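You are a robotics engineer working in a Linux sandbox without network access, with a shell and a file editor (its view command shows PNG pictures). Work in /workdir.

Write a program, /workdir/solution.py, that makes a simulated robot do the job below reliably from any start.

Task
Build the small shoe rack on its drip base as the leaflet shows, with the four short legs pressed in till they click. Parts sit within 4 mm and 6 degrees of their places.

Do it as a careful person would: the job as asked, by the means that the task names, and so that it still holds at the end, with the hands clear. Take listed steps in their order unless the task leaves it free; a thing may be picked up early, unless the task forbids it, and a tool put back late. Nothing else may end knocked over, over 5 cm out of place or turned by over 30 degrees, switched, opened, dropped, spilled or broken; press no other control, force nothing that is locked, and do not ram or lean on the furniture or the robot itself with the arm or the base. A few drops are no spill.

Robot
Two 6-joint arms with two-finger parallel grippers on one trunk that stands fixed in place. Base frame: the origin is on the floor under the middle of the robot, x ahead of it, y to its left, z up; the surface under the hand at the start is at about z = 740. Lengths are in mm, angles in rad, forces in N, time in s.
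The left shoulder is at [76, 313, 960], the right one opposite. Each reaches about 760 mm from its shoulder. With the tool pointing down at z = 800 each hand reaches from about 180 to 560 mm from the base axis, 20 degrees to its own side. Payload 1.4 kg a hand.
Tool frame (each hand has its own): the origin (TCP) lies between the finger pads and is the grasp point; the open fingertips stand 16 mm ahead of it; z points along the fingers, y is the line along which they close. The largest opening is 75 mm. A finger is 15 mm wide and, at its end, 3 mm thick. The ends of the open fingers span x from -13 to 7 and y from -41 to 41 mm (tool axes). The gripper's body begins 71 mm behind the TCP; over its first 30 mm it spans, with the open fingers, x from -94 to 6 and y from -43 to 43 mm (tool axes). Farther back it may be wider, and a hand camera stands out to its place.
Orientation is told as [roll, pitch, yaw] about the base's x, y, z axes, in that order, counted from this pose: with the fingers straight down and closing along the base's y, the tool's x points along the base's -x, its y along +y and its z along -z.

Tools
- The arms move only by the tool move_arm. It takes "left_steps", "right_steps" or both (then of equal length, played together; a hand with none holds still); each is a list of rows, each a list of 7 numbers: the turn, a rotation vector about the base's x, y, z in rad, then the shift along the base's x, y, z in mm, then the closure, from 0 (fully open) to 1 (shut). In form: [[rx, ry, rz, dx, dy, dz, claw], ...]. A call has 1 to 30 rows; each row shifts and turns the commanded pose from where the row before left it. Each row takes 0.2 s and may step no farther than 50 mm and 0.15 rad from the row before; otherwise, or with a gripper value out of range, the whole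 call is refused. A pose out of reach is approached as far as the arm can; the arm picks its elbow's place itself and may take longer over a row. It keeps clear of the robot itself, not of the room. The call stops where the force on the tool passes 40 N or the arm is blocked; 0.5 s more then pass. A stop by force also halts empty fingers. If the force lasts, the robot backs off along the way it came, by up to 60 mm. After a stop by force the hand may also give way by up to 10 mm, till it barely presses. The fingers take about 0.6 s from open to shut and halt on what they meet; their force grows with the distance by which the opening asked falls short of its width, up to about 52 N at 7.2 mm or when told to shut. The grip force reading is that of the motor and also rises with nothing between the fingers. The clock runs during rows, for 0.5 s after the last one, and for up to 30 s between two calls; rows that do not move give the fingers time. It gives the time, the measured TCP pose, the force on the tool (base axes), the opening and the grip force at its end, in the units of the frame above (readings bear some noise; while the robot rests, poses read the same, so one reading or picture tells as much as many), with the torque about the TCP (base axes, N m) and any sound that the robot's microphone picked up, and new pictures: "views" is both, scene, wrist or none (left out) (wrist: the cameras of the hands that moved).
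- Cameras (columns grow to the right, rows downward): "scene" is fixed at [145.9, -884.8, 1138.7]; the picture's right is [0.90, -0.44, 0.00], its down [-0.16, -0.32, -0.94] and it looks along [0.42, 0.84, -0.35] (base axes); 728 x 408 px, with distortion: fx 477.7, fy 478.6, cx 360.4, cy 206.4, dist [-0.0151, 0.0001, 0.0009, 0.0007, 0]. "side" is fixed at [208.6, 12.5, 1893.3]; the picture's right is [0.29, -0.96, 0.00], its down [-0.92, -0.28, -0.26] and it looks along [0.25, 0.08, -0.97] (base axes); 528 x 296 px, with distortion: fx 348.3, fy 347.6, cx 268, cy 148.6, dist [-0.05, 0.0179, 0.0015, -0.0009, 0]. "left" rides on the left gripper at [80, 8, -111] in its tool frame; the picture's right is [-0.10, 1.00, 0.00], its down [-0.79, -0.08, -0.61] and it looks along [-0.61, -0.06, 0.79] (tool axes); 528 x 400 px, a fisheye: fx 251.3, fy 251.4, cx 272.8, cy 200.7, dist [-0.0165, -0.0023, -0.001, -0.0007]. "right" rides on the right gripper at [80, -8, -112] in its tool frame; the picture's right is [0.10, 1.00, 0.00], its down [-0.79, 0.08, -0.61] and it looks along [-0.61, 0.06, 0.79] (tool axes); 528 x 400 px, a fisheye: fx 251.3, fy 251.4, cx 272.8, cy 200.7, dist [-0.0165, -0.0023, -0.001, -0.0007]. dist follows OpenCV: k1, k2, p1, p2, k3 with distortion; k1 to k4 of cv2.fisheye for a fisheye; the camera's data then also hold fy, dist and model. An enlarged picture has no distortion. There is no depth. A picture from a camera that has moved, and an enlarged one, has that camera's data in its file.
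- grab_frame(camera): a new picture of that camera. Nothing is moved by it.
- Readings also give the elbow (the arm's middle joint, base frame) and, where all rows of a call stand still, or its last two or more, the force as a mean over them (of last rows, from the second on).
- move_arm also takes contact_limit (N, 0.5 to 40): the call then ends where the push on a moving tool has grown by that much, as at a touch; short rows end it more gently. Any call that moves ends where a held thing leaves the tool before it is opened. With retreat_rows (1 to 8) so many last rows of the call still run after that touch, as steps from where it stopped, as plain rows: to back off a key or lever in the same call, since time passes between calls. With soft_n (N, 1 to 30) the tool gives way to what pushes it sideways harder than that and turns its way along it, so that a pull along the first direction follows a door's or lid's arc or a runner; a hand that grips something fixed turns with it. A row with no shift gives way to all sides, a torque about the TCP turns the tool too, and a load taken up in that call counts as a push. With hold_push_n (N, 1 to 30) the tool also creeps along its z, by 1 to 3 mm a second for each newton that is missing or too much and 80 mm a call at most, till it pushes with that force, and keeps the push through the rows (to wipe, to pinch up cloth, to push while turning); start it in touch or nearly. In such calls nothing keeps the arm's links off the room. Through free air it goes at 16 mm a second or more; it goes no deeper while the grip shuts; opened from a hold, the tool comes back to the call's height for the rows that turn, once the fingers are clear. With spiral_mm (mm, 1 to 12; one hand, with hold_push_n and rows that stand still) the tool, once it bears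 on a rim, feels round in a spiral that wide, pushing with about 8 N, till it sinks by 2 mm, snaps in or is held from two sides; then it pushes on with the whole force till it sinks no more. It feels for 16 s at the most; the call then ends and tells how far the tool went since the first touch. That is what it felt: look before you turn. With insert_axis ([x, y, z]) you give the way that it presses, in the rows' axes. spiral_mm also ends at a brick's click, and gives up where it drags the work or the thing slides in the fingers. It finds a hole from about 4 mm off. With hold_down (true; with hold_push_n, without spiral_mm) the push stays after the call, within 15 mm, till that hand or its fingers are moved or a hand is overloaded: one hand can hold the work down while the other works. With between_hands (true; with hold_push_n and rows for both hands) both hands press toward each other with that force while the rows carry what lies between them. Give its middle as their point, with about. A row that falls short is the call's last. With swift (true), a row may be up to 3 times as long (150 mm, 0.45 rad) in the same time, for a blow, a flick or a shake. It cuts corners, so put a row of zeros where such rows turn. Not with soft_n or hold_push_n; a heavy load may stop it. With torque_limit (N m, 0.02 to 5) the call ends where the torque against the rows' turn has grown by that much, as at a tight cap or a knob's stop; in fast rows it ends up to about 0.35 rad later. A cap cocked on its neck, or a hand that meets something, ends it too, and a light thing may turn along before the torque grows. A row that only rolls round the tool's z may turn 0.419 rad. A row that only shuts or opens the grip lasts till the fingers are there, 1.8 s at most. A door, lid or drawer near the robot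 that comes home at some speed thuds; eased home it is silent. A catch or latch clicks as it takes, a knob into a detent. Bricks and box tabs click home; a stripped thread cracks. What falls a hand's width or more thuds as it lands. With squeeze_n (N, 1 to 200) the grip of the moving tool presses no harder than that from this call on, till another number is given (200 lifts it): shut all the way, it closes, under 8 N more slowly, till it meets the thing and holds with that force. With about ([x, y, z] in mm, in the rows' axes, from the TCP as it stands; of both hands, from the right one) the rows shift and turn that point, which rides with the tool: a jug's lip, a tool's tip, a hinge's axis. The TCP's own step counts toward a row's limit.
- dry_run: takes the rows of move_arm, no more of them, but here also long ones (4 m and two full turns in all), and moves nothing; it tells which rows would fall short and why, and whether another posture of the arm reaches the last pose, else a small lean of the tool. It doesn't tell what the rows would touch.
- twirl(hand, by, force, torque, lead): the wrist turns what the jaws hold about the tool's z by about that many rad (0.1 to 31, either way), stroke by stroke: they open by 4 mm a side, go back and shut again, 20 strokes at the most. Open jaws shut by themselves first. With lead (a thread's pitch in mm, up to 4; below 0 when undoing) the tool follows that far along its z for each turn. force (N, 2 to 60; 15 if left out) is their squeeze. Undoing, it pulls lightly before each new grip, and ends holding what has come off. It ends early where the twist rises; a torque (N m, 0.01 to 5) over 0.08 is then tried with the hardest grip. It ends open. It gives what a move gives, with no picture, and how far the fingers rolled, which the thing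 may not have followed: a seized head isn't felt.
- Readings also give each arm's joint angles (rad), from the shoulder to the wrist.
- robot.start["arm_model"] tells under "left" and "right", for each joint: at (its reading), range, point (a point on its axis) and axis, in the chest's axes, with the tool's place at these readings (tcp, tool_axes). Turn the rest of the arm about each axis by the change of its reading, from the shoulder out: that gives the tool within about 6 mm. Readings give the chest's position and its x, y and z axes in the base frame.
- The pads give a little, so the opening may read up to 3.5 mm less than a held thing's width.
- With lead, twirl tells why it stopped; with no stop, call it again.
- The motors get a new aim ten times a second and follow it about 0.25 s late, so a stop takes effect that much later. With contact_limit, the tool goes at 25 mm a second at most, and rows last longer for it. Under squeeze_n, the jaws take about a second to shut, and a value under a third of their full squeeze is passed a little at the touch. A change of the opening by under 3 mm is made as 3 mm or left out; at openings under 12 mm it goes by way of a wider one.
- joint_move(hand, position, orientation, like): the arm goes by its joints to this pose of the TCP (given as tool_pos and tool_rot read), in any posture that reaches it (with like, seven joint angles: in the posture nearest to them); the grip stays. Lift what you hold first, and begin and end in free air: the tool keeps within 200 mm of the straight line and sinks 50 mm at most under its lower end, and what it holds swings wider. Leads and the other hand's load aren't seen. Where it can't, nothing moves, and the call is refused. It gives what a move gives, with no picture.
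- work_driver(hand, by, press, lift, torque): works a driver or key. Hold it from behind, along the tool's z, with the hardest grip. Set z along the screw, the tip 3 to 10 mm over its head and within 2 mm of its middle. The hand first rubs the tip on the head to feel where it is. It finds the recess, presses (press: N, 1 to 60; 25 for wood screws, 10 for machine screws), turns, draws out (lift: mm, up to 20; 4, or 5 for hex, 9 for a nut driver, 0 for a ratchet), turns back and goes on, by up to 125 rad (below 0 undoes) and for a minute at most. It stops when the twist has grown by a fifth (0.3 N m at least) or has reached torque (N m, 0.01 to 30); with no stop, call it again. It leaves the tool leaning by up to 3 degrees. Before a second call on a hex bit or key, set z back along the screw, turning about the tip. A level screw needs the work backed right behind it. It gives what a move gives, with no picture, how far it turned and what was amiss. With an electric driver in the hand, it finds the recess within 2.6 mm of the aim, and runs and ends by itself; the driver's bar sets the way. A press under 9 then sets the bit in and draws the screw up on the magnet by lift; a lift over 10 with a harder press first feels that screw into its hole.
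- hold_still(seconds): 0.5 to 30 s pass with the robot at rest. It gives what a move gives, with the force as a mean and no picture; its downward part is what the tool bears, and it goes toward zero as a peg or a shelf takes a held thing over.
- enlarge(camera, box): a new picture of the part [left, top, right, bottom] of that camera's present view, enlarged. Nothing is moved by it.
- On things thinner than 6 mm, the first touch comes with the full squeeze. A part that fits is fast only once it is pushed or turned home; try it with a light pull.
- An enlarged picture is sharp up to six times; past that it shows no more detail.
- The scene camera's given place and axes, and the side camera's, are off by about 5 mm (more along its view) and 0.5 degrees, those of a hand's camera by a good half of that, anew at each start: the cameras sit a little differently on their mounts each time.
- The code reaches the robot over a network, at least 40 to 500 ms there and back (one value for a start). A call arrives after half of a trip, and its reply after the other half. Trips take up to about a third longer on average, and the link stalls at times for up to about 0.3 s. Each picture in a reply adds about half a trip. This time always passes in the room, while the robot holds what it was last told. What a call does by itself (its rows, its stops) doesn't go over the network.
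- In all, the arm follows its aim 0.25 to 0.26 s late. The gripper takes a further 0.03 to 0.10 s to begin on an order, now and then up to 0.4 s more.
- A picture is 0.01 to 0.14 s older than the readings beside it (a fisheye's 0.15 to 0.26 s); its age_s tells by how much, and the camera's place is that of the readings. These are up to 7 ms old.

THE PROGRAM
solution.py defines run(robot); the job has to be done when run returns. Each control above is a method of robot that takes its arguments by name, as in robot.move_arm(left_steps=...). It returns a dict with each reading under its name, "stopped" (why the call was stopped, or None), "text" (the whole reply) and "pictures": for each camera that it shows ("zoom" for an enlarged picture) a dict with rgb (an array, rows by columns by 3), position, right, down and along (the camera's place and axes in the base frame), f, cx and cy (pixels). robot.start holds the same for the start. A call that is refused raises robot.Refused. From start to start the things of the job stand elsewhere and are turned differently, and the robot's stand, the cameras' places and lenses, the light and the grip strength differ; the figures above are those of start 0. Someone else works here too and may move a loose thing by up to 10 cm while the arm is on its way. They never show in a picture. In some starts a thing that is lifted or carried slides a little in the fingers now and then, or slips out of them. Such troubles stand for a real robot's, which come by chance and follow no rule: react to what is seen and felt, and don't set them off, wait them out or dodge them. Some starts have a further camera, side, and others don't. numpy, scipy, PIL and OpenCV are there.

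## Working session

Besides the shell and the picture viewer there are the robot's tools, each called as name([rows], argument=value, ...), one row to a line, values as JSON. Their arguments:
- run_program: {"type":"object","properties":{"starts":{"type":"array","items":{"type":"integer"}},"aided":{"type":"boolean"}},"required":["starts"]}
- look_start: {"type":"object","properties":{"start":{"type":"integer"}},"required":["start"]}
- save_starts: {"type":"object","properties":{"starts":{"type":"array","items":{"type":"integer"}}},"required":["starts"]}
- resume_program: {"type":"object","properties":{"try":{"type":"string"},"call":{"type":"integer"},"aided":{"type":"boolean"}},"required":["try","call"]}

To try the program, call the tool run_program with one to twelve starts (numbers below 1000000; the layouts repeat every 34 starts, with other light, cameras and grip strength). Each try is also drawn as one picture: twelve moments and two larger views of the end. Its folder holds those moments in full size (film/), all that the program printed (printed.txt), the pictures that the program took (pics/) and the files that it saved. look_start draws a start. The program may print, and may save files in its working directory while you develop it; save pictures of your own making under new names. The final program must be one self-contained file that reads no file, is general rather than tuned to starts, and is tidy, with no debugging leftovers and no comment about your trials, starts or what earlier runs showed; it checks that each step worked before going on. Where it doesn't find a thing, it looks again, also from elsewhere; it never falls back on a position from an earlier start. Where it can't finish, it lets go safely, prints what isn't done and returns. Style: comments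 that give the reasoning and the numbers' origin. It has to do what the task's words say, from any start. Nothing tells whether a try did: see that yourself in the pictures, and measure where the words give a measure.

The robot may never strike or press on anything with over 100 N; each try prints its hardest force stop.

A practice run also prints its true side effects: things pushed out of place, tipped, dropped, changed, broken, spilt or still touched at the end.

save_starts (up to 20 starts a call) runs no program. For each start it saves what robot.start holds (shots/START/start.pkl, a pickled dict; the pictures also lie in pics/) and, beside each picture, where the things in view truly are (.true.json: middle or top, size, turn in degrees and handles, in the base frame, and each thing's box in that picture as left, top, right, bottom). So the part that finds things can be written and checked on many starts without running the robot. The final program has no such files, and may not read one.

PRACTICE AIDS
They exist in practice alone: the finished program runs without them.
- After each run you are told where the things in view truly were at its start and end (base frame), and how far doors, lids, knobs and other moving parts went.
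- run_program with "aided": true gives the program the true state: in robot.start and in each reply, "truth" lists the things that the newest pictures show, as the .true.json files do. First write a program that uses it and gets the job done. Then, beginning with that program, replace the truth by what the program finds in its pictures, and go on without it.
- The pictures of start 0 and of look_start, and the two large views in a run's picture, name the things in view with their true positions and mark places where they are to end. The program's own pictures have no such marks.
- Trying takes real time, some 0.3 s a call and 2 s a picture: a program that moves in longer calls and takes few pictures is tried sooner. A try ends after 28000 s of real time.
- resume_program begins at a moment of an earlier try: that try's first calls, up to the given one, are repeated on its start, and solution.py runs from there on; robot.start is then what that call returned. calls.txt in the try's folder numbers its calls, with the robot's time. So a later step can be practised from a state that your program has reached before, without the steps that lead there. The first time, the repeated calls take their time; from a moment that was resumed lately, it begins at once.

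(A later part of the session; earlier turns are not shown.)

```bash
cd /workdir && cat src/f_scene.py
```

```text
# ------------------------------------------------------------------------------------------------
# The table: what stands on it, where to look at it from, and how to get about over it.
# ------------------------------------------------------------------------------------------------
STANDING = spread(0.7, 0.7, 0, 0, 0, 0.2)  # a thing on the table, from one look to the next
NEW = spread(6, 9, 0, 0, 0, 3)             # a thing that was found by its colour
FALLEN = spread(3, 3, 3, 3, 3, 3)          # and a part that was found as an odd spot
SPOTS = np.mgrid[200:900:50, -600:601:50, TABLE + 20:TABLE + 21].reshape(3, -1).T
# The four ways in which a bar fills about the same room: as it is, end for end, and both upside down.
FLIPS = [pose(np.diag([x, x * z, z]), [0, 0, BAR_HEIGHT * (z < 0)]) for z in (1, -1) for x in (1, -1)]
FITS, GONE = 0.55, 0.38  # share of a thing's edges that is found: about 0.7 in the right place, under 0.3 elsewhere


def kit():
    """The things that are sought beside the base, each with what stands in it, all about the origin."""
    def make(kind, parent=None, rel=None, sigma=None):
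        return Body(kind, SHAPES[kind], parent, on_table(0, 0, 0) if rel is None else rel, sigma)

    holder, rest, leaflet = make("holder"), make("rest"), make("leaflet")
    parts = [make(kind, holder, shift(HOLDER_ROWS[kind], y, HOLDER_FLOOR), spread(0.3, 0.3, 0, 1, 1, 0))
             for kind in ("leg", "post") for y in np.linspace(-SOCKET_Y, SOCKET_Y, 4)]
    parts += [make("handle", holder, shift(x, 0, HOLDER_FLOOR), spread(0.5, 0.5, 0, 0, 1, 0.3)) for x in HOLDER_ROWS["handle"]]
    rods = [make("rod", rest, shift((k - 2.5) * ROD_PITCH, 0, 23), spread(0.5, 1.5, 0, 0, 0, 0.1)) for k in range(6)]
    card = make("card", leaflet, pose(rot_y(29.7 * DEG), [0, 0, 46]))
    return [[holder] + parts, [rest] + rods] + [[make("bar")] for _ in range(4)] + [[leaflet, card]]


def lookouts(side):
    """Joint angles, well inside their ranges, at which the camera faces the table."""
    q = np.random.default_rng(0).uniform([-1.4, -0.9, 0.8, -0.6, -0.9, -1.7], [0.6, 1.0, 2.7, 1.38, 0.9, 1.7], (40000, 6))
    q[:, 0] *= SIDE[side]
    eyes = np.concatenate([forward(part, side) @ MOUNT[side] for part in np.split(q, 10)])
    clear = eyes[:, :3, :3] @ unit([0, -0.4, 1])  # the middle of the picture's part above the fingers
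    x, y, z = eyes[:, :3, 3].T
    q = q[(clear[:, 2] < -0.25) & (x > 150) & (y * SIDE[side] > -120) & (z > TABLE + 130)]
    return q[stand_gap(q) > 30]


class Table:
    surveyed = False

    def __init__(self, robot):
        self.robot, self.things, self.base = robot, [], None
        self.lost = []     # things, each with what stands in it, that are to be found again
        self.doubted = []  # places where a lost part seemed to be, but didn't show well or couldn't be taken
        self.arms = [Arm(robot, side) for side in SIDE]
        self.lookouts = {arm: lookouts(arm.side) for arm in self.arms}

    def other(self, arm):
        return self.arms[arm is self.arms[0]]

    def free_arms(self):
        return [arm for arm in self.arms if not arm.held]

    def obstacles(self, *but):
        return [b for b in self.things if b not in but and b.chain()[-1].kind != "hand"]

    def roots(self):
        """The things that stand on the table by themselves, and whose edges are fitted."""
        return [b for b in self.things if b.parent is None and b.sigma.any()]

    def family(self, body):
        return [b for b in self.things if body in b.chain()]

    # -- getting about ---------------------------------------------------------------------------
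    def route(self, arm, T, opening=None, beside=None):
        """A way to T, with the other hand where it is or at the pose `beside`. That arm gets 15 mm more room,
        since the robot leaves a way that brings its arms nearer than about that."""
        other = self.other(arm)
        q = other.q if beside is None else other.calibration.joints(beside)
        return plan_route(arm, arm.calibration.joints(T), self.obstacles(), other.balls(q[None])[0] + [0, 0, 0, 15], opening)

    def go(self, arm, T, opening=None):
        """Takes the tool to T by a free way; if there is none, the other arm first makes room. Empty fingers
        get a new opening at the start, or else at the end if a thing is still near them."""
        if opening is not None and all(clearance(arm.balls(arm.q[None], width), self.obstacles())[0] > 7
                                       for width in np.linspace(arm.width, opening, 5)):
            arm.set_empty_fingers(opening)
        corners, other, arm.goal = self.route(arm, T), self.other(arm), arm.calibration.joints(T)
        if corners is None and not other.held:
            self.park(other)
            corners = self.route(arm, T)
        if corners is None:
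            raise Trouble(f"no free way for the {arm.side} arm")
        arm.follow(eased(arm, corners), rest=2)
        if opening is not None:
            arm.set_empty_fingers(opening)

    def park(self, arm):
        corners = self.route(arm, arm.calibration.true(parked(arm))) if norm(arm.q - parked(arm)) > 0.15 else None
        if corners is not None:
            arm.follow(eased(arm, corners), rest=2)

    # -- looking ---------------------------------------------------------------------------------
    def screens(self, arm, *own):
        """Gives what may hide things from this arm's camera: all things, and the other arm as it is now."""
        other = self.other(arm)
        arms = [Body("arm", Balls(other.balls(other.q[None], loaded=False)[0])), *own]
        return lambda: arms + [b for b in self.things if b.kind not in ("rest", "unknown")]

    def known(self):
        """The lines (a, b, c: a x + b y + c < 0 inside) 30 mm around all things, once all are found. The
        table's front edge may be nearer than that."""
        if not self.surveyed:
            return []
        corners = np.concatenate([b.corners()[:, :2] for b in self.roots()])
        return np.r_[ConvexHull(corners).equations - [0, 0, 30], [[-1, 0, corners[:, 0].min()]]]

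    def picture(self, arm, points=None):
        """A new picture of this arm's camera; with points, an enlarged one of the room around them."""
        if points is None:
            picture = self.robot.grab_frame(camera=arm.side)["pictures"][arm.side]
        else:  # the 528 px span 170 mm or more: on a finer scale the shapes' own errors would show
            c = apply(inv(arm.eye.pose), points)
            pixels = arm.view.pixels(c)
            half = max(np.ptp(pixels, axis=0).max() / 2 + 12, np.clip(arm.view.focal[0] * 85 / norm(c).mean(), 44, 70))
            middle = np.clip((pixels.min(0) + pixels.max(0)) / 2, half, arm.view.size - half)
            box = np.r_[middle - half, middle + half].astype(int).tolist()
            picture = self.robot.enlarge(camera=arm.side, box=box)["pictures"]["zoom"]
        return View(picture, arm.eye, self.screens(arm, arm.hand), self.known)

    def look(self, arms, focus=(), close=None):
        """Fits the hands, what they hold and the things in `focus` to new pictures. `close` gives sets of
        points of which enlarged pictures are taken as well. Returns, for each thing of which enough shows,
        the share of its edges that lie where they should."""
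        fresh, views = [arm for arm in arms if not arm.has_looked or close is None], []
        before = {root: root.corners() for root in self.roots()}
        for arm in fresh:
            arm.view = self.picture(arm)
            views.append(arm.view)
            self.orient(arm)
        views += self.close_ups(arms, close()) if close else []
        for arm in arms:
            own = [view for view in views if view.eye is arm.eye]
            if any(view is not arm.view for view in own):
                locate(own, outlined(self.obstacles()), [arm.hand], tries=0)
        loose = list(focus) + [arm.grip for arm in arms if arm.held]
        for body in loose:
            self.fit_one(views, body)
        for arm in arms:
            if arm.held and len(arms) > 1:  # the other camera sees what this one can't tell
                locate(views, outlined(self.things), [arm.hand], tries=2)
                self.fit_one(views, arm.grip)
                hit, total = tally([view for view in views if view.eye is not arm.eye], [arm.held])
                if hit < (FITS + 0.05) * total:
                    self.widen(views, outlined(self.things), arm.hand, 2.5)
                locate(views, outlined(self.things), [arm.hand, arm.grip], tries=0, catch=9)
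        shares = self.fit(arms, fresh, views, loose)
        for bar in [*focus, *(arm.held for arm in arms if arm.held)]:
            if bar.kind == "bar" and len(bar.facing) > 1 and self.face_bar(bar, views):
                raise Reversed("the bar is the other way round")
        for root, corners in before.items():
            if norm(root.corners() - corners).max() > 22:
                raise Trouble(f"the {root.kind} stands elsewhere than it seemed")
        return shares

    def close_ups(self, arms, sets):
        """Enlarged pictures of sets of points, best by a camera whose hand holds nothing; one does for all
        sets if they lie within 120 px."""
        views = []
        for arm in sorted(arms, key=lambda arm: arm.held is not None):
            able = [arm.view.sees(points, self.things).all() and off_axis(arm, points) < 0.8 for points in sets]
            mine, sets = ([points for points, can in zip(sets, able) if can == want] for want in (True, False))
            if mine and np.ptp(arm.view.pixels(apply(inv(arm.eye.pose), np.concatenate(mine))), axis=0).max() < 120:
                mine = [np.concatenate(mine)]
            views += [self.picture(arm, points) for points in mine]
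        return views

    def widen(self, views, shown, body, factor):
        """Seeks a body that fits badly farther around its home, and keeps the result if it is clearly better."""
        near, sigma, (hit, total) = body.rel, body.sigma, tally(views, shown)
        body.rel, body.sigma = body.home, sigma * factor
        locate(views, shown, [body], tries=4, blur=6)
        locate(views, shown, [body], tries=2)
        better, of = tally(views, shown)
        self.note_find(body, 'wide', hit, total, better / (of + 1e-9))
        if better - GONE * of > hit - GONE * total + max(6, 0.03 * total):
            body.home = near = body.rel
        body.rel, body.sigma = near, sigma

    def fit_one(self, views, body):
        """Fits one thing by itself. A held one that doesn't fit nearby may have slid in the fingers."""
        shown = outlined(self.family(body))
        locate(views, shown, [body], tries=2)
        hit, total = tally(views, shown)
        if body.kind == "grip" and hit < (FITS - 0.05) * total:
            self.widen(views, shown, body, np.array([4, 1, 4, 1, 4, 1]))
        if body.kind == "grip" and shown[0].kind == "rod":  # only its ends tell where it lies along its length
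            along = np.r_[shown[0].rel[:3, 1] / body.sigma[:3], 0, 0, 0]
            take_best(samples(views, shown), [body], [d * along for d in np.arange(-15, 16, 1.5)], 4, (2.0, 1.2))

    def orient(self, arm):
        """Fits the hand to its picture. A thing that isn't where it was is sought in the same picture."""
        world = outlined(self.obstacles())
        locate([arm.view], world, [arm.hand], blur=6 if arm.hand.sigma[3:].max() > 2 * DEG else 3)
        hit, total = tally([arm.view], world)
        if hit < FITS * total:
            self.widen([arm.view], world, arm.hand, 2.5)
        score = agreement(samples([arm.view], world))
        for root in self.roots():
            hit, total = sum((score.get(b, 0) for b in self.family(root)), np.zeros(2))
            if total > 25 and hit < GONE * total and self.find(arm.view, self.family(root), around(root.pose)):
                arm.hand.rel = arm.hand.home
                locate([arm.view], world, [arm.hand, root])

    def fit(self, arms, fresh, views, loose):
        """The last fit of a look, of everything at once. The arms with a fresh picture learn from it."""
        things = outlined(self.things)
        free = [arm.hand for arm in arms] + list(dict.fromkeys(loose + self.roots()))
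        covariance = np.linalg.inv(locate(views, things, free, tries=0, rounds=2))
        own = {body: covariance[6 * k:6 * k + 6, 6 * k:6 * k + 6] for k, body in enumerate(free)}
        for arm in arms:
            hit, total = tally([arm.view], outlined(self.obstacles()))
            self.note_find(arm.hand, 'fit', hit, total, 0)
            if arm in fresh and hit > GONE * total:
                arm.calibration.add(arm.q, arm.pose, own[arm.hand] * np.outer(arm.hand.sigma, arm.hand.sigma))
            arm.has_looked = True
        score = agreement(samples(views, things))
        for body in self.roots():
            hit, total = sum((score.get(b, 0) for b in self.family(body)), np.zeros(2))
            shrink = np.clip(np.sqrt(np.diag(own[body])), 0.5, 1) if hit > FITS * total > 50 else 1
            body.put(None, body.rel, np.maximum(body.sigma * shrink, STANDING))
        for arm in self.arms:
            arm.grip.home = arm.grip.rel
        return {body: hit / total for body, (hit, total) in score.items() if total > 6}

    def lookout(self, arm, points, worth, field=0.92):
        """The tool pose, well clear of all else, from which the points are best seen within `field` rad of
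        the camera's axis, with its worth. worth(places) gives that of each point from each camera place."""
        q, other = self.lookouts[arm], self.other(arm)
        eyes = arm.calibration.true(q) @ arm.eye.rel
        value = worth(eyes[:, :3, 3]) * np.exp(-0.04 * norm(q - arm.q))[:, None]
        for part in np.array_split(np.arange(len(q)), 8):
            value[part] *= in_sight((points - eyes[part, None, :3, 3]) @ eyes[part, :3, :3], field)
        best = np.argsort(-value.sum(1))[:min(1200, value.any(1).sum())]
        balls = arm.balls(q[best], 0) + [0, 0, 0, 30]
        best = best[clearance(balls, self.obstacles(), other.balls(other.q[None])[0]) > 10][:80]
        screens = self.screens(arm)()
        total, k = max(((value[k] @ ~hidden(eyes[k, :3, 3], points, screens), k) for k in best), default=(0, 0))
        return total, arm.calibration.true(q[k])

    # -- finding ---------------------------------------------------------------------------------
    def sightings(self, view, family, region):
        """Where a thing, with what stands in it, fits a view, the best place first. Gives for each the worth,
        whether the edges of all its parts fit, and the pose."""
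        root, results = family[0], []
        before, self.things = (self.things, root.rel, root.sigma), list(dict.fromkeys(self.things + family))
        root.rel = on_table(0, 0, 0)
        for score, T in scan(view, family, region, 6):
            if root.kind in ("base", "rest") and T[:3, 0] @ before[1][:3, 0] < 0:  # both ends look alike
< truncated lines 251-272 >
...             return True
        return False

    def note_find(self, *a):
        pass

    def face_bar(self, bar, views):
        """Finds which way round a bar is, by fitting it in each way that it may be. Earlier looks count too, but
        no more than one good look does. Tells whether it was otherwise than it seemed."""
        start, home, sigma, worth = bar.rel, bar.home, bar.sigma, np.array(bar.facing, float)
        for k in range(len(worth)):
            bar.put(bar.parent, start @ FLIPS[k], FALLEN if bar.parent else NEW / 2)
            locate(views, [bar], [bar], tries=2)
            hit, total = tally(views, [bar])
            worth[k] += max(hit - GONE * total, 0)
        self.note_face(bar, worth)
        best = worth.argmax()
        bar.rel, bar.home, bar.sigma = start @ FLIPS[best], home @ FLIPS[best], sigma
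        bar.facing = np.maximum(worth[np.arange(len(worth)) ^ best] - worth[best], -25)  # two flips give a third
        return best > 0

    def note_face(self, *a):
        pass

    def recentre(self):
        """The first picture sets the things' axes no better than that hand's readings. This moves all things
        together, over the table, to where the looks of both arms agree best with their readings."""
        both = [(arm.calibration, arm.calibration.sway()) for arm in self.arms]
        change = -np.linalg.solve(sum(A.T @ c.inverse @ A for c, A in both), sum(A.T @ c.weights for c, A in both))
        for body in self.obstacles():
            if body.parent is None:
                body.put(None, pose(rot_z(change[2]), [*change[:2], 0]) @ body.rel, body.sigma)
        for arm in self.arms:
            arm.calibration.follow_room(change)
            arm.reckon()

    def anchor(self, arm):
        """An arm's first look may be 6 degrees off. It is fitted to the base, which can't be mistaken."""
        base, view = Body("base", SHAPES["base"], None, on_table(0, 0, 0)), View(arm.view.lens, arm.eye, lambda: [arm.hand])
        for score, T in scan(view, [base], WHOLE_TABLE, 1):
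            base.put(None, T @ base.rel, 8 * NEW)
            view.screens = lambda: [arm.hand, base]
            refine(samples([view], [base]), [base, arm.hand], 18, (9, 7, 5, 4, 3, 2))
            locate([view], [base], [base, arm.hand], tries=0, rounds=3)
            hit, total = tally([view], [base])
            self.note_find(base, score, hit, total, 0)
            if hit > FITS * total > 70:
                if self.base is None:
                    self.base = base
                    self.things.append(base)
                    base.put(None, base.rel, STANDING)
                twin = max(base.pose @ TWINS["base"], key=lambda T: T[:3, 0] @ self.base.pose[:3, 0])
                arm.hand.rel = self.base.pose @ inv(twin) @ arm.pose
                return True
        arm.reckon()
        return False

    def go_look(self, arms, points, weights, past, field=0.92):
        """Takes a picture of the points, and if possible of the base, from a place unlike the past ones."""
        if self.base:
            corners = apply(self.base.pose, np.mgrid[-180:181:180, -95:96:95, 20:21].reshape(3, -1).T)
            points = np.r_[points, corners]
            weights = np.r_[weights / weights.sum(), np.full(9, 0.03 if arms[0].calibration.looks else 1)]
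            field = np.r_[np.full(len(points) - 9, field), np.full(9, 0.92)]

        def worth(eyes):
            return weights * overlook(eyes, points) * np.clip(cdist(eyes, past).min(1, keepdims=True) / 80, 0.1, 1)

        (total, T), arm = max(((self.lookout(arm, points, worth, field), arm) for arm in arms), key=lambda r: r[0][0])
        if total > 0:
            self.go(arm, T, opening=0)
        arm.view = self.picture(arm)
        past.append(arm.eye.pose[:3, 3])
        return arm

    def confirm(self, family, T, past):
        """Has a close look at a place where a thing seemed to be. Returns the arm that looked."""
        root = family[0]
        root.put(None, T, NEW)
        points = np.concatenate([b.corners() for b in outlined(family)])
        arm = self.go_look(self.free_arms(), points, np.ones(len(points)), past, 0.65 if root.kind == "bar" else 0.85)
        self.orient(arm)
        views = [arm.view]
        if self.find(arm.view, family, around(T, 50)) and root.kind == "bar":
            views.append(self.picture(arm, root.corners()))
            self.face_bar(root, views)
            locate(views, [root], [root], tries=2)
            hit, total = tally(views, [root])
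            self.note_find(root, 'confirm', hit, total, 0)
            if hit < (GONE + 0.1) * total:
                self.things.remove(root)
        self.fit([arm], [arm], views, [])
        return arm

    def seek(self, wanted, middle, width):
        """Looks at the spots seen the least, with each arm in turn, and follows up what shows there, till all
        wanted things are found. They are likeliest within `width` of `middle`. A place that was looked at in
        vain counts for less. Returns what isn't found."""
        need, leads, tried, past, turns = likelihood(middle, width), [], [], [np.zeros(3)], itertools.cycle(self.free_arms())
        for count in range(18 + 3 * len(wanted)):
            first = {family[0].kind: family for family in wanted[::-1]}
            leads = [(worth, kind, T) for worth, kind, T in leads if kind in first and not any(covers(b, T) for b in self.roots())]
            best = max(leads, key=lambda lead: lead[0], default=[0])
            if best[0] > np.interp(count, (10, 25), (0.55, 0.4)) and all(arm.calibration.looks for arm in self.arms):
                tried.append(best[1:])
                leads = [(worth * 0.65 ** (kind == best[1] and alike(T, best[2])), kind, T) for worth, kind, T in leads]
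                arm = self.confirm(first[best[1]], best[2], past)
            else:
                arm = self.go_look([next(turns)], SPOTS, need, past)
                if not (arm.calibration.looks or self.anchor(arm)):
                    continue
                self.orient(arm)
                self.fit([arm], [arm], [arm.view], [])
            for family in wanted:  # the leaflet is only to be kept clear of, and needs no close look
                if family[0].kind == "leaflet" and family[0] not in self.things:
                    self.find(arm.view, family, WHOLE_TABLE)
            wanted = [family for family in wanted if family[0] not in self.things]
            if not wanted:
                break
            need *= 1 - 0.8 * arm.view.sees(SPOTS, self.things) * overlook(arm.eye.pose[None, :3, 3], SPOTS)[0]
            for kind, family in {family[0].kind: family for family in wanted}.items():
                found = self.sightings(arm.view, family, WHOLE_TABLE)
                leads += [(worth * 0.87 ** sum(k == kind and alike(T, U) for k, U in tried), kind, T)
                          for n, (worth, _, T) in enumerate(found) if not any(alike(T, better[2]) for better in found[:n])]
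        return [family[0] for family in wanted]

    @contextlib.contextmanager
    def keeping_off(self, *boxes):
        """Meanwhile the hands keep out of these boxes over the table, in which unknown things may be."""
        unknown = Body("unknown", block_shape(*boxes), None, on_table(0, 0, 0))
        self.things.append(unknown)
        try:
            yield
        finally:
            self.things.remove(unknown)

    def survey(self):
        """Finds all things. Till then the hands keep over the posts' height, and off the leaflet's side."""
        with self.keeping_off(([150, -900, 0], [1200, 900, 140]), ([560, -900, 0], [1200, 900, 270])):
            missing = self.seek(kit(), [500, 0], 260)
        if missing and missing[0].kind != "leaflet":
            raise DeadEnd(f"the {missing[0].kind if self.base else 'base'} can't be found")
        self.recentre()
        self.surveyed = True

    # -- finding again ---------------------------------------------------------------------------
    def overview(self, points, weights, past, enlarged=False):
        """A look by a free arm from a lookout. Its views stay true when the arm moves on."""
        arm = self.go_look(self.free_arms(), points, weights, past, 0.7 if enlarged else 0.92)
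        self.orient(arm)
        views = [arm.view] + (self.close_ups([arm], [points]) if enlarged else [])
        self.fit([arm], [arm], views, [])
        hand = Body("hand", arm.hand.shape, None, arm.pose)
        eye = Body("eye", None, hand, arm.eye.rel)
        eye.wood = arm.eye.wood
        return [View(view.lens, eye, self.screens(arm, hand), self.known) for view in views]

    def unlikeliness(self, part):
        """How much more of its edges a part has to show at its pose, because it would float there, or lie
        inside other things by more than a socket's depth, or because that place has disappointed before."""
        balls = placed(part.pose[None], part.shape.balls).swapaxes(0, 1)
        gaps = clearance(balls, [b for b in self.obstacles(part) if b.kind != "unknown"])
        doubts = sum(cdist(balls[:, 0, :3], apply(T, part.shape.balls[:, :3])).min(1).mean() < 8 for T in self.doubted[-8:])
        return 0.01 * max(gaps.min() - 3, 0) + 0.5 * (gaps < -5).mean() ** 2, 0.05 * min(doubts, 4)

    def fit_fallen(self, part, views, starts):
        """Fits a part from each of these poses, a bar also turned over. Returns the best fit's pose, its worth
        and its lead over the other ways round."""
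        flips, results = FLIPS[:4 if part.kind == "bar" else 1], []
        for T, flip in itertools.product(starts, flips):
            part.put(None, T @ flip, FALLEN)
            locate(views, [part], [part], tries=2)
            hit, total = tally(views, [part])
            self.note_find(part, 'fallen', hit, total, sum(self.unlikeliness(part)))
            results.append((hit - (GONE + sum(self.unlikeliness(part))) * total, part.pose))
        worth, T = max(results, key=lambda r: r[0])
        return T, worth, worth - max((w for w, U in results if len(flips) > 1 and norm(way(T, U)[3:]) > 1), default=0)

    def hunt(self, part, seats):
        """Seeks a part that may lie in any way, first around where it was, or that has dropped into one of the
        seats. What looks like it is looked at closely, till it fits from two sides; the longer the search,
        the less well it has to fit. Tells whether it was found."""
        guess, need = part.pose, likelihood(part.corners().mean(0)[:2], 60)
        above = skyline([b for b in self.obstacles() if b.kind != "unknown"])
        maps, views, past, promising, agreed = [], [], [np.zeros(3)], False, 0
        for count in range(26):
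            part.rel = guess
            new = self.overview(part.corners(), np.ones(8), past, True) if promising else self.overview(SPOTS, need, past)
            need *= 1 - 0.6 * new[0].sees(SPOTS) * overlook(new[0].eye.pose[None, :3, 3], SPOTS)[0]
            maps, views = maps[-2:] + [(new[0], odd_map(new[0], self.base))], views[-4:] + new
            self.things.append(part)
            starts = fallen_poses(maps, part.shape, above)[:1 if agreed else 4] + seats * (not agreed)
            found, worth, lead = self.fit_fallen(part, views, [guess] + starts)
            part.rel = found
            hit, total = tally(new, [part])
            fits = hit > (np.interp(count, (6, 18), (FITS, GONE + 0.08)) + self.unlikeliness(part)[0]) * total > 6
            if promising and not fits:
                self.doubted.append(guess)
            guess, agreed, promising = found, (agreed + fits) * promising, worth > 1.5
            self.note_hunt(part, maps, views, agreed, lead)
            if promising and agreed >= 2 and lead > 10:
                part.put(self.base, inv(self.base.pose) @ guess, FALLEN / 2)
                part.facing = [0, -5, -5, -5]
                return True
            self.things.remove(part)
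        return False

    def note_hunt(self, *a):
        pass

    def forget(self, body):
        self.lost.append(self.family(body))
        self.things = [b for b in self.things if b not in self.lost[-1]]

    def find_lost(self, slots):
        """A thing that stood on the table is sought standing, as someone may have moved it; a part also lying,
        and in these slots."""
        while self.lost:
            family = self.lost[0]
            body, corners = family[0], np.concatenate([b.corners() for b in family])
            stood = body.parent is None and body.sigma.any()
            height = corners[:, 2].max() - TABLE if stood else BAR_HEIGHT
            with self.keeping_off(([*corners.min(0)[:2] - 100, 0], [*corners.max(0)[:2] + 100, height])):
                body.put(None, body.pose, body.sigma)
                last = body.pose
                if not stood or body.kind in ("leg", "post") or self.seek([family], last[:2, 3], 80):
                    body.rel = last
                    if body.kind not in LIFT or not self.hunt(body, [s.pose() for s in slots if s.kind == body.kind]):
                        raise DeadEnd(f"the {body.kind} can't be found")
            self.lost.pop(0)


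def likelihood(middle, width):
    """For each of the spots on the table, how likely a thing is there."""
    return np.exp(-0.5 * (norm(SPOTS[:, :2] - middle) / width) ** 2) + 0.01


def outlined(bodies):
    return [b for b in bodies if len(b.shape.edges)]


def around(T, distance=125):
    """The region near a pose; by default, where a thing may be that someone has moved by up to 10 cm."""
    return T[:2, 3] + [[-distance], [distance]]


def covers(body, T):
    """Whether a pose's origin lies over or under the body, or within 10 mm of that."""
    place = (inv(body.pose) @ T)[:2, 3]
    return ((place > body.shape.low[:2] - 10) & (place < body.shape.high[:2] + 10)).all()


def alike(A, B):
    """Whether two long things at these poses would stand in each other's way, one along the other."""
    across, along = abs((inv(A) @ B)[:2, 3])
    return across < 24 and along < 130 and abs(wrap(yaw_of(A) - yaw_of(B), np.pi)) < 30 * DEG


def off_axis(arm, points):
    """The angle from the axis of the arm's camera to the middle of the points."""
    return np.arccos(unit(apply(inv(arm.eye.pose), points).mean(0))[2])


def in_sight(c, field):
    """Which points, in the camera's axes, show well: off the picture's border and the shut fingers."""
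    across, down = np.moveaxis(unit(c[..., :2]) * np.arctan2(norm(c[..., :2]), c[..., 2])[..., None], -1, 0)
    return (np.hypot(across, down) < field) & (abs(down) < 0.72) & (down < 0.9 * np.maximum(abs(across) - 0.15, 0) - 0.2)


def overlook(eyes, spots):
    """How well (0 to 1) each spot on the table is seen from each place: from near, and from above."""
    distance = cdist(eyes, spots)
    steep = (eyes[:, 2:] - spots[:, 2]) / distance
    return np.clip((750 - distance) / 300, 0, 1) * np.clip((steep - 0.35) / 0.35, 0, 1)
```

```bash
cd /workdir && cat dev/hunts.py tmp/odd2.py tmp/t73.py dev/dbg.py; sed -n 283,306p src/c_vision.py; sed -n 250,274p src/f_scene.py
```

```text
import sys;sys.path.insert(0,'/workdir/dev')
from replay import *
def all_hunts():
    H=[]
    for d in sorted(glob.glob('/workdir/runs/0*_start*/hunt')):
        d=os.path.dirname(d);cur=None;n=None;why=''
        for l in open(d+'/printed.txt'):
            m=re.search(r'scout(\d+)',l)
            if m: n=int(m[1])
            if l.startswith('Trying anew') or l.startswith('=='): cur=None;why=l.strip()[:50]
            m=re.match(r'\s+hunt (\w+) at \[(.*?)\] z\[(.*?)\] y\[(.*?)\] hit (\S+) agreed (\d)',l)
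            if m:
                if cur is None: cur=dict(run=os.path.basename(d),kind=m[1],looks=[],why=why);H.append(cur)
                cur['looks'].append(n);cur['last']=[np.array(m[k].split(),float) for k in (2,3,4)];cur['agreed']=int(m[6])
    return H
WOOD={}
def load_look(run,n):
    r=pickle.load(open(f'/workdir/runs/{run}/ov/{n:03d}.pkl','rb'))
    B=[Body(k,SHAPES[k],None,T,sg) for k,T,p,sg in r['things'] if k!='unknown']
    hands=[Body('hand',HandShape(x['width']),None,x['hand']) for x in r['arms']]
    eyes=[Body('eye',None,h,x['eye']) for h,x in zip(hands,r['arms'])]
    V=[]
    corners=np.concatenate([b.corners()[:, :2] for b in B if b.kind in('base','holder','rest','leaflet','bar')])
    known=np.r_[ConvexHull(corners).equations - [0, 0, 30], [[-1, 0, corners[:, 0].min()]]]
    for k,p in r['pics']:
        p={**p,'rgb':cv2.imdecode(p['rgb'],1)}
        key=(run.split('start')[1],k)
        if key not in WOOD: WOOD[key]=wood_tones(start_of(run)['pictures'][['left','right'][k]])
        eyes[k].wood=WOOD[key]
        o=r['arms'][1-k];a=Arm.__new__(Arm);a.side=o['side'];a.width=o['width'];a.held=None;a.calibration=Calibration(a.side);a.calibration.looks=o['looks'];a.calibration.solve()
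        scr=[Body('arm',Balls(a.balls(o['q'][None])[0])),hands[k]]+[b for b in B if b.kind!='rest']
        V.append(View(p,eyes[k],(lambda s=scr:s),lambda:known))
    return V,B
if __name__=='__main__':
    for i,h in enumerate(all_hunts()): print(i,h['run'],h['kind'],h['looks'][0],len(h['looks']),h['agreed'],*h['last'],h['why'])
def odd_map2(view, base):
    bright, cool = view.bright[::2, ::2], view.cool[::2, ::2]
    pixels = 2 * np.indices(cool.shape)[::-1].reshape(2, -1).T
    points, eye = view.table_points(pixels), view.eye.pose[:3, 3]
    covered = hidden(eye, points, [b for b in view.screens() if b.kind not in ("base", "holder")])
    near = (np.c_[points[:, :2], np.ones(len(points))] @ view.known().T).max(1) < 120
    free = (view.shows(100 * view.rays(pixels), pixels) & ~covered & near).reshape(cool.shape)
    on_base = hidden(eye, points, [base]).reshape(cool.shape)
    tray, wood = (cv2.erode((free & part).astype(np.float32), np.ones((3, 3))) for part in (on_base, ~on_base))
    shade, blue = (np.median(tone[tray > 0]) if tray.sum() > 100 else usual for tone, usual in ((bright, -0.35), (cool, 0.6)))
    unlike_base = np.maximum(ramp(abs(cool - blue), 0.06, 0.12), ramp(bright - shade, 0.25, 0.45))
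    odd = (tray * unlike_base + wood * ramp(cool, 0.12, 0.28)).astype(np.float32)
    odd = cv2.morphologyEx(odd, cv2.MORPH_TOPHAT, cv2.getStructuringElement(cv2.MORPH_ELLIPSE, (31, 31)))
    return (2 * odd - 1) * (tray + wood)
import sys;sys.path.insert(0,'/workdir/dev')
from hunts import *
exec(open('/workdir/tmp/odd2.py').read())
H=all_hunts();ims=[]
for a in sys.argv[1:]:
    i,k=map(int,a.split(':'));h=H[i];V,B=load_look(h['run'],h['looks'][k]);v=V[0];base=next(b for b in B if b.kind=='base')
    im=v.lens['rgb'][:,:,::-1].copy();cv2.putText(im,a+h['kind'],(5,20),0,.7,(0,0,255),2)
    g=lambda m:cv2.resize(cv2.cvtColor(((m+1)*127).clip(0,255).astype(np.uint8),cv2.COLOR_GRAY2BGR),(528,400))
    ims+=[im,g(odd_map2(v,base))]
mont(ims,4,'/workdir/tmp/a.png')
import sys,glob,pickle,time,os
sys.path[:0]=['/workdir/tmp']
for _f in sorted(glob.glob('/workdir/src/[a-z]_*.py')): exec(compile(open(_f).read(),_f,'exec'))
from mont import mont
np.set_printoptions(precision=2,suppress=True,linewidth=170)
D6=np.array([1,1,1,1/DEG,1/DEG,1/DEG])
def overlay(view,bodies,scale=2,gamma=0.7):
    im=cv2.resize((255*(view.lens['rgb']/255.)**gamma).astype(np.uint8)[:,:,::-1],None,fx=scale,fy=scale,interpolation=cv2.INTER_CUBIC)
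    bodies=[b for b in bodies if len(b.shape.edges)]
    if not bodies: return im
    s=Samples(view,bodies)
    for u,k in zip(s.pixels,s.owner): cv2.circle(im,tuple(((u*scale+(scale-1)/2)*16).astype(int)),14,[(0,0,255),(0,255,0),(255,0,255),(0,255,255),(255,255,0),(255,0,0)][k%6],-1,cv2.LINE_AA,4)
    return im
    score = np.concatenate([
        samples.view.edge_score(pixels + np.einsum("nij,gj->gni", moves, part), normals, sides, blur) @ weight
        for part in np.array_split(grid, 1 + len(grid) // 1000)])
    score -= 0.015 * (grid**2).sum(1) * abs(score.max())
    starts = []
    for _ in range(min(tries, len(grid))):
        best = grid[score.argmax()]
        starts.append(best @ ways[:3])
        score[norm((grid - best) * size[:3]) < 1.5 * blur] = -np.inf
    return starts


def surprise(strains):
    """What it costs a fit to lie so far from the homes. Now and then a thing is far off, so it grows slowly."""
    return 10 * np.log1p((strains.reshape(strains.shape[:-1] + (-1, 6)) ** 2).sum(-1) / 6).sum(-1)


def scatter(sets, free, catch, keep_best, count=160):
    """Parallel edges can hold a fit in a wrong place. This starts many fits at once, on a linear model,
    and gives the steps to the best few results. They start about `catch` px around the present place;
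    with two cameras, most of them along the ways that one of the two can't tell."""
    rng, parts, reach = np.random.default_rng(0), [], 10 + 2 * catch
    for s in sets:
        pixels, J = s.motion(free)
            if root.kind in ("base", "rest") and T[:3, 0] @ before[1][:3, 0] < 0:  # both ends look alike
                T = T @ pose(rot_z(np.pi))
            root.put(None, T @ on_table(0, 0, 0), NEW)
            locate([view], outlined(family), [root], rounds=1)
            found = agreement(samples([view], outlined(family))).values()
            hit, total = sum(found, np.zeros(2))
            self.note_find(root, score, hit, total, min((h / t for h, t in found if t > 10), default=0))
            if hit > (GONE + 0.05) * total > 12:
                fits = hit > FITS * total and all(h > GONE * t for h, t in found if t > 10)
                fits &= root.kind != "leaflet" or score > 0.8  # its print is full of edges
                results.append((hit / (total + 15) + 0.4 * score, fits, root.rel))
        self.things = before[0]
        root.put(None, *before[1:])
        return sorted(results, key=lambda r: -r[0])

    def find(self, view, family, region):
        """Takes a thing into the known ones where it fits a view well, if it does anywhere in the region."""
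        for _, fits, T in self.sightings(view, family, region):
            if fits:
                self.things = list(dict.fromkeys(self.things + family))
                family[0].put(None, T, NEW)
                family[0].facing = [0, 0]  # only a fall turns a bar upside down
                return True
        return False
```

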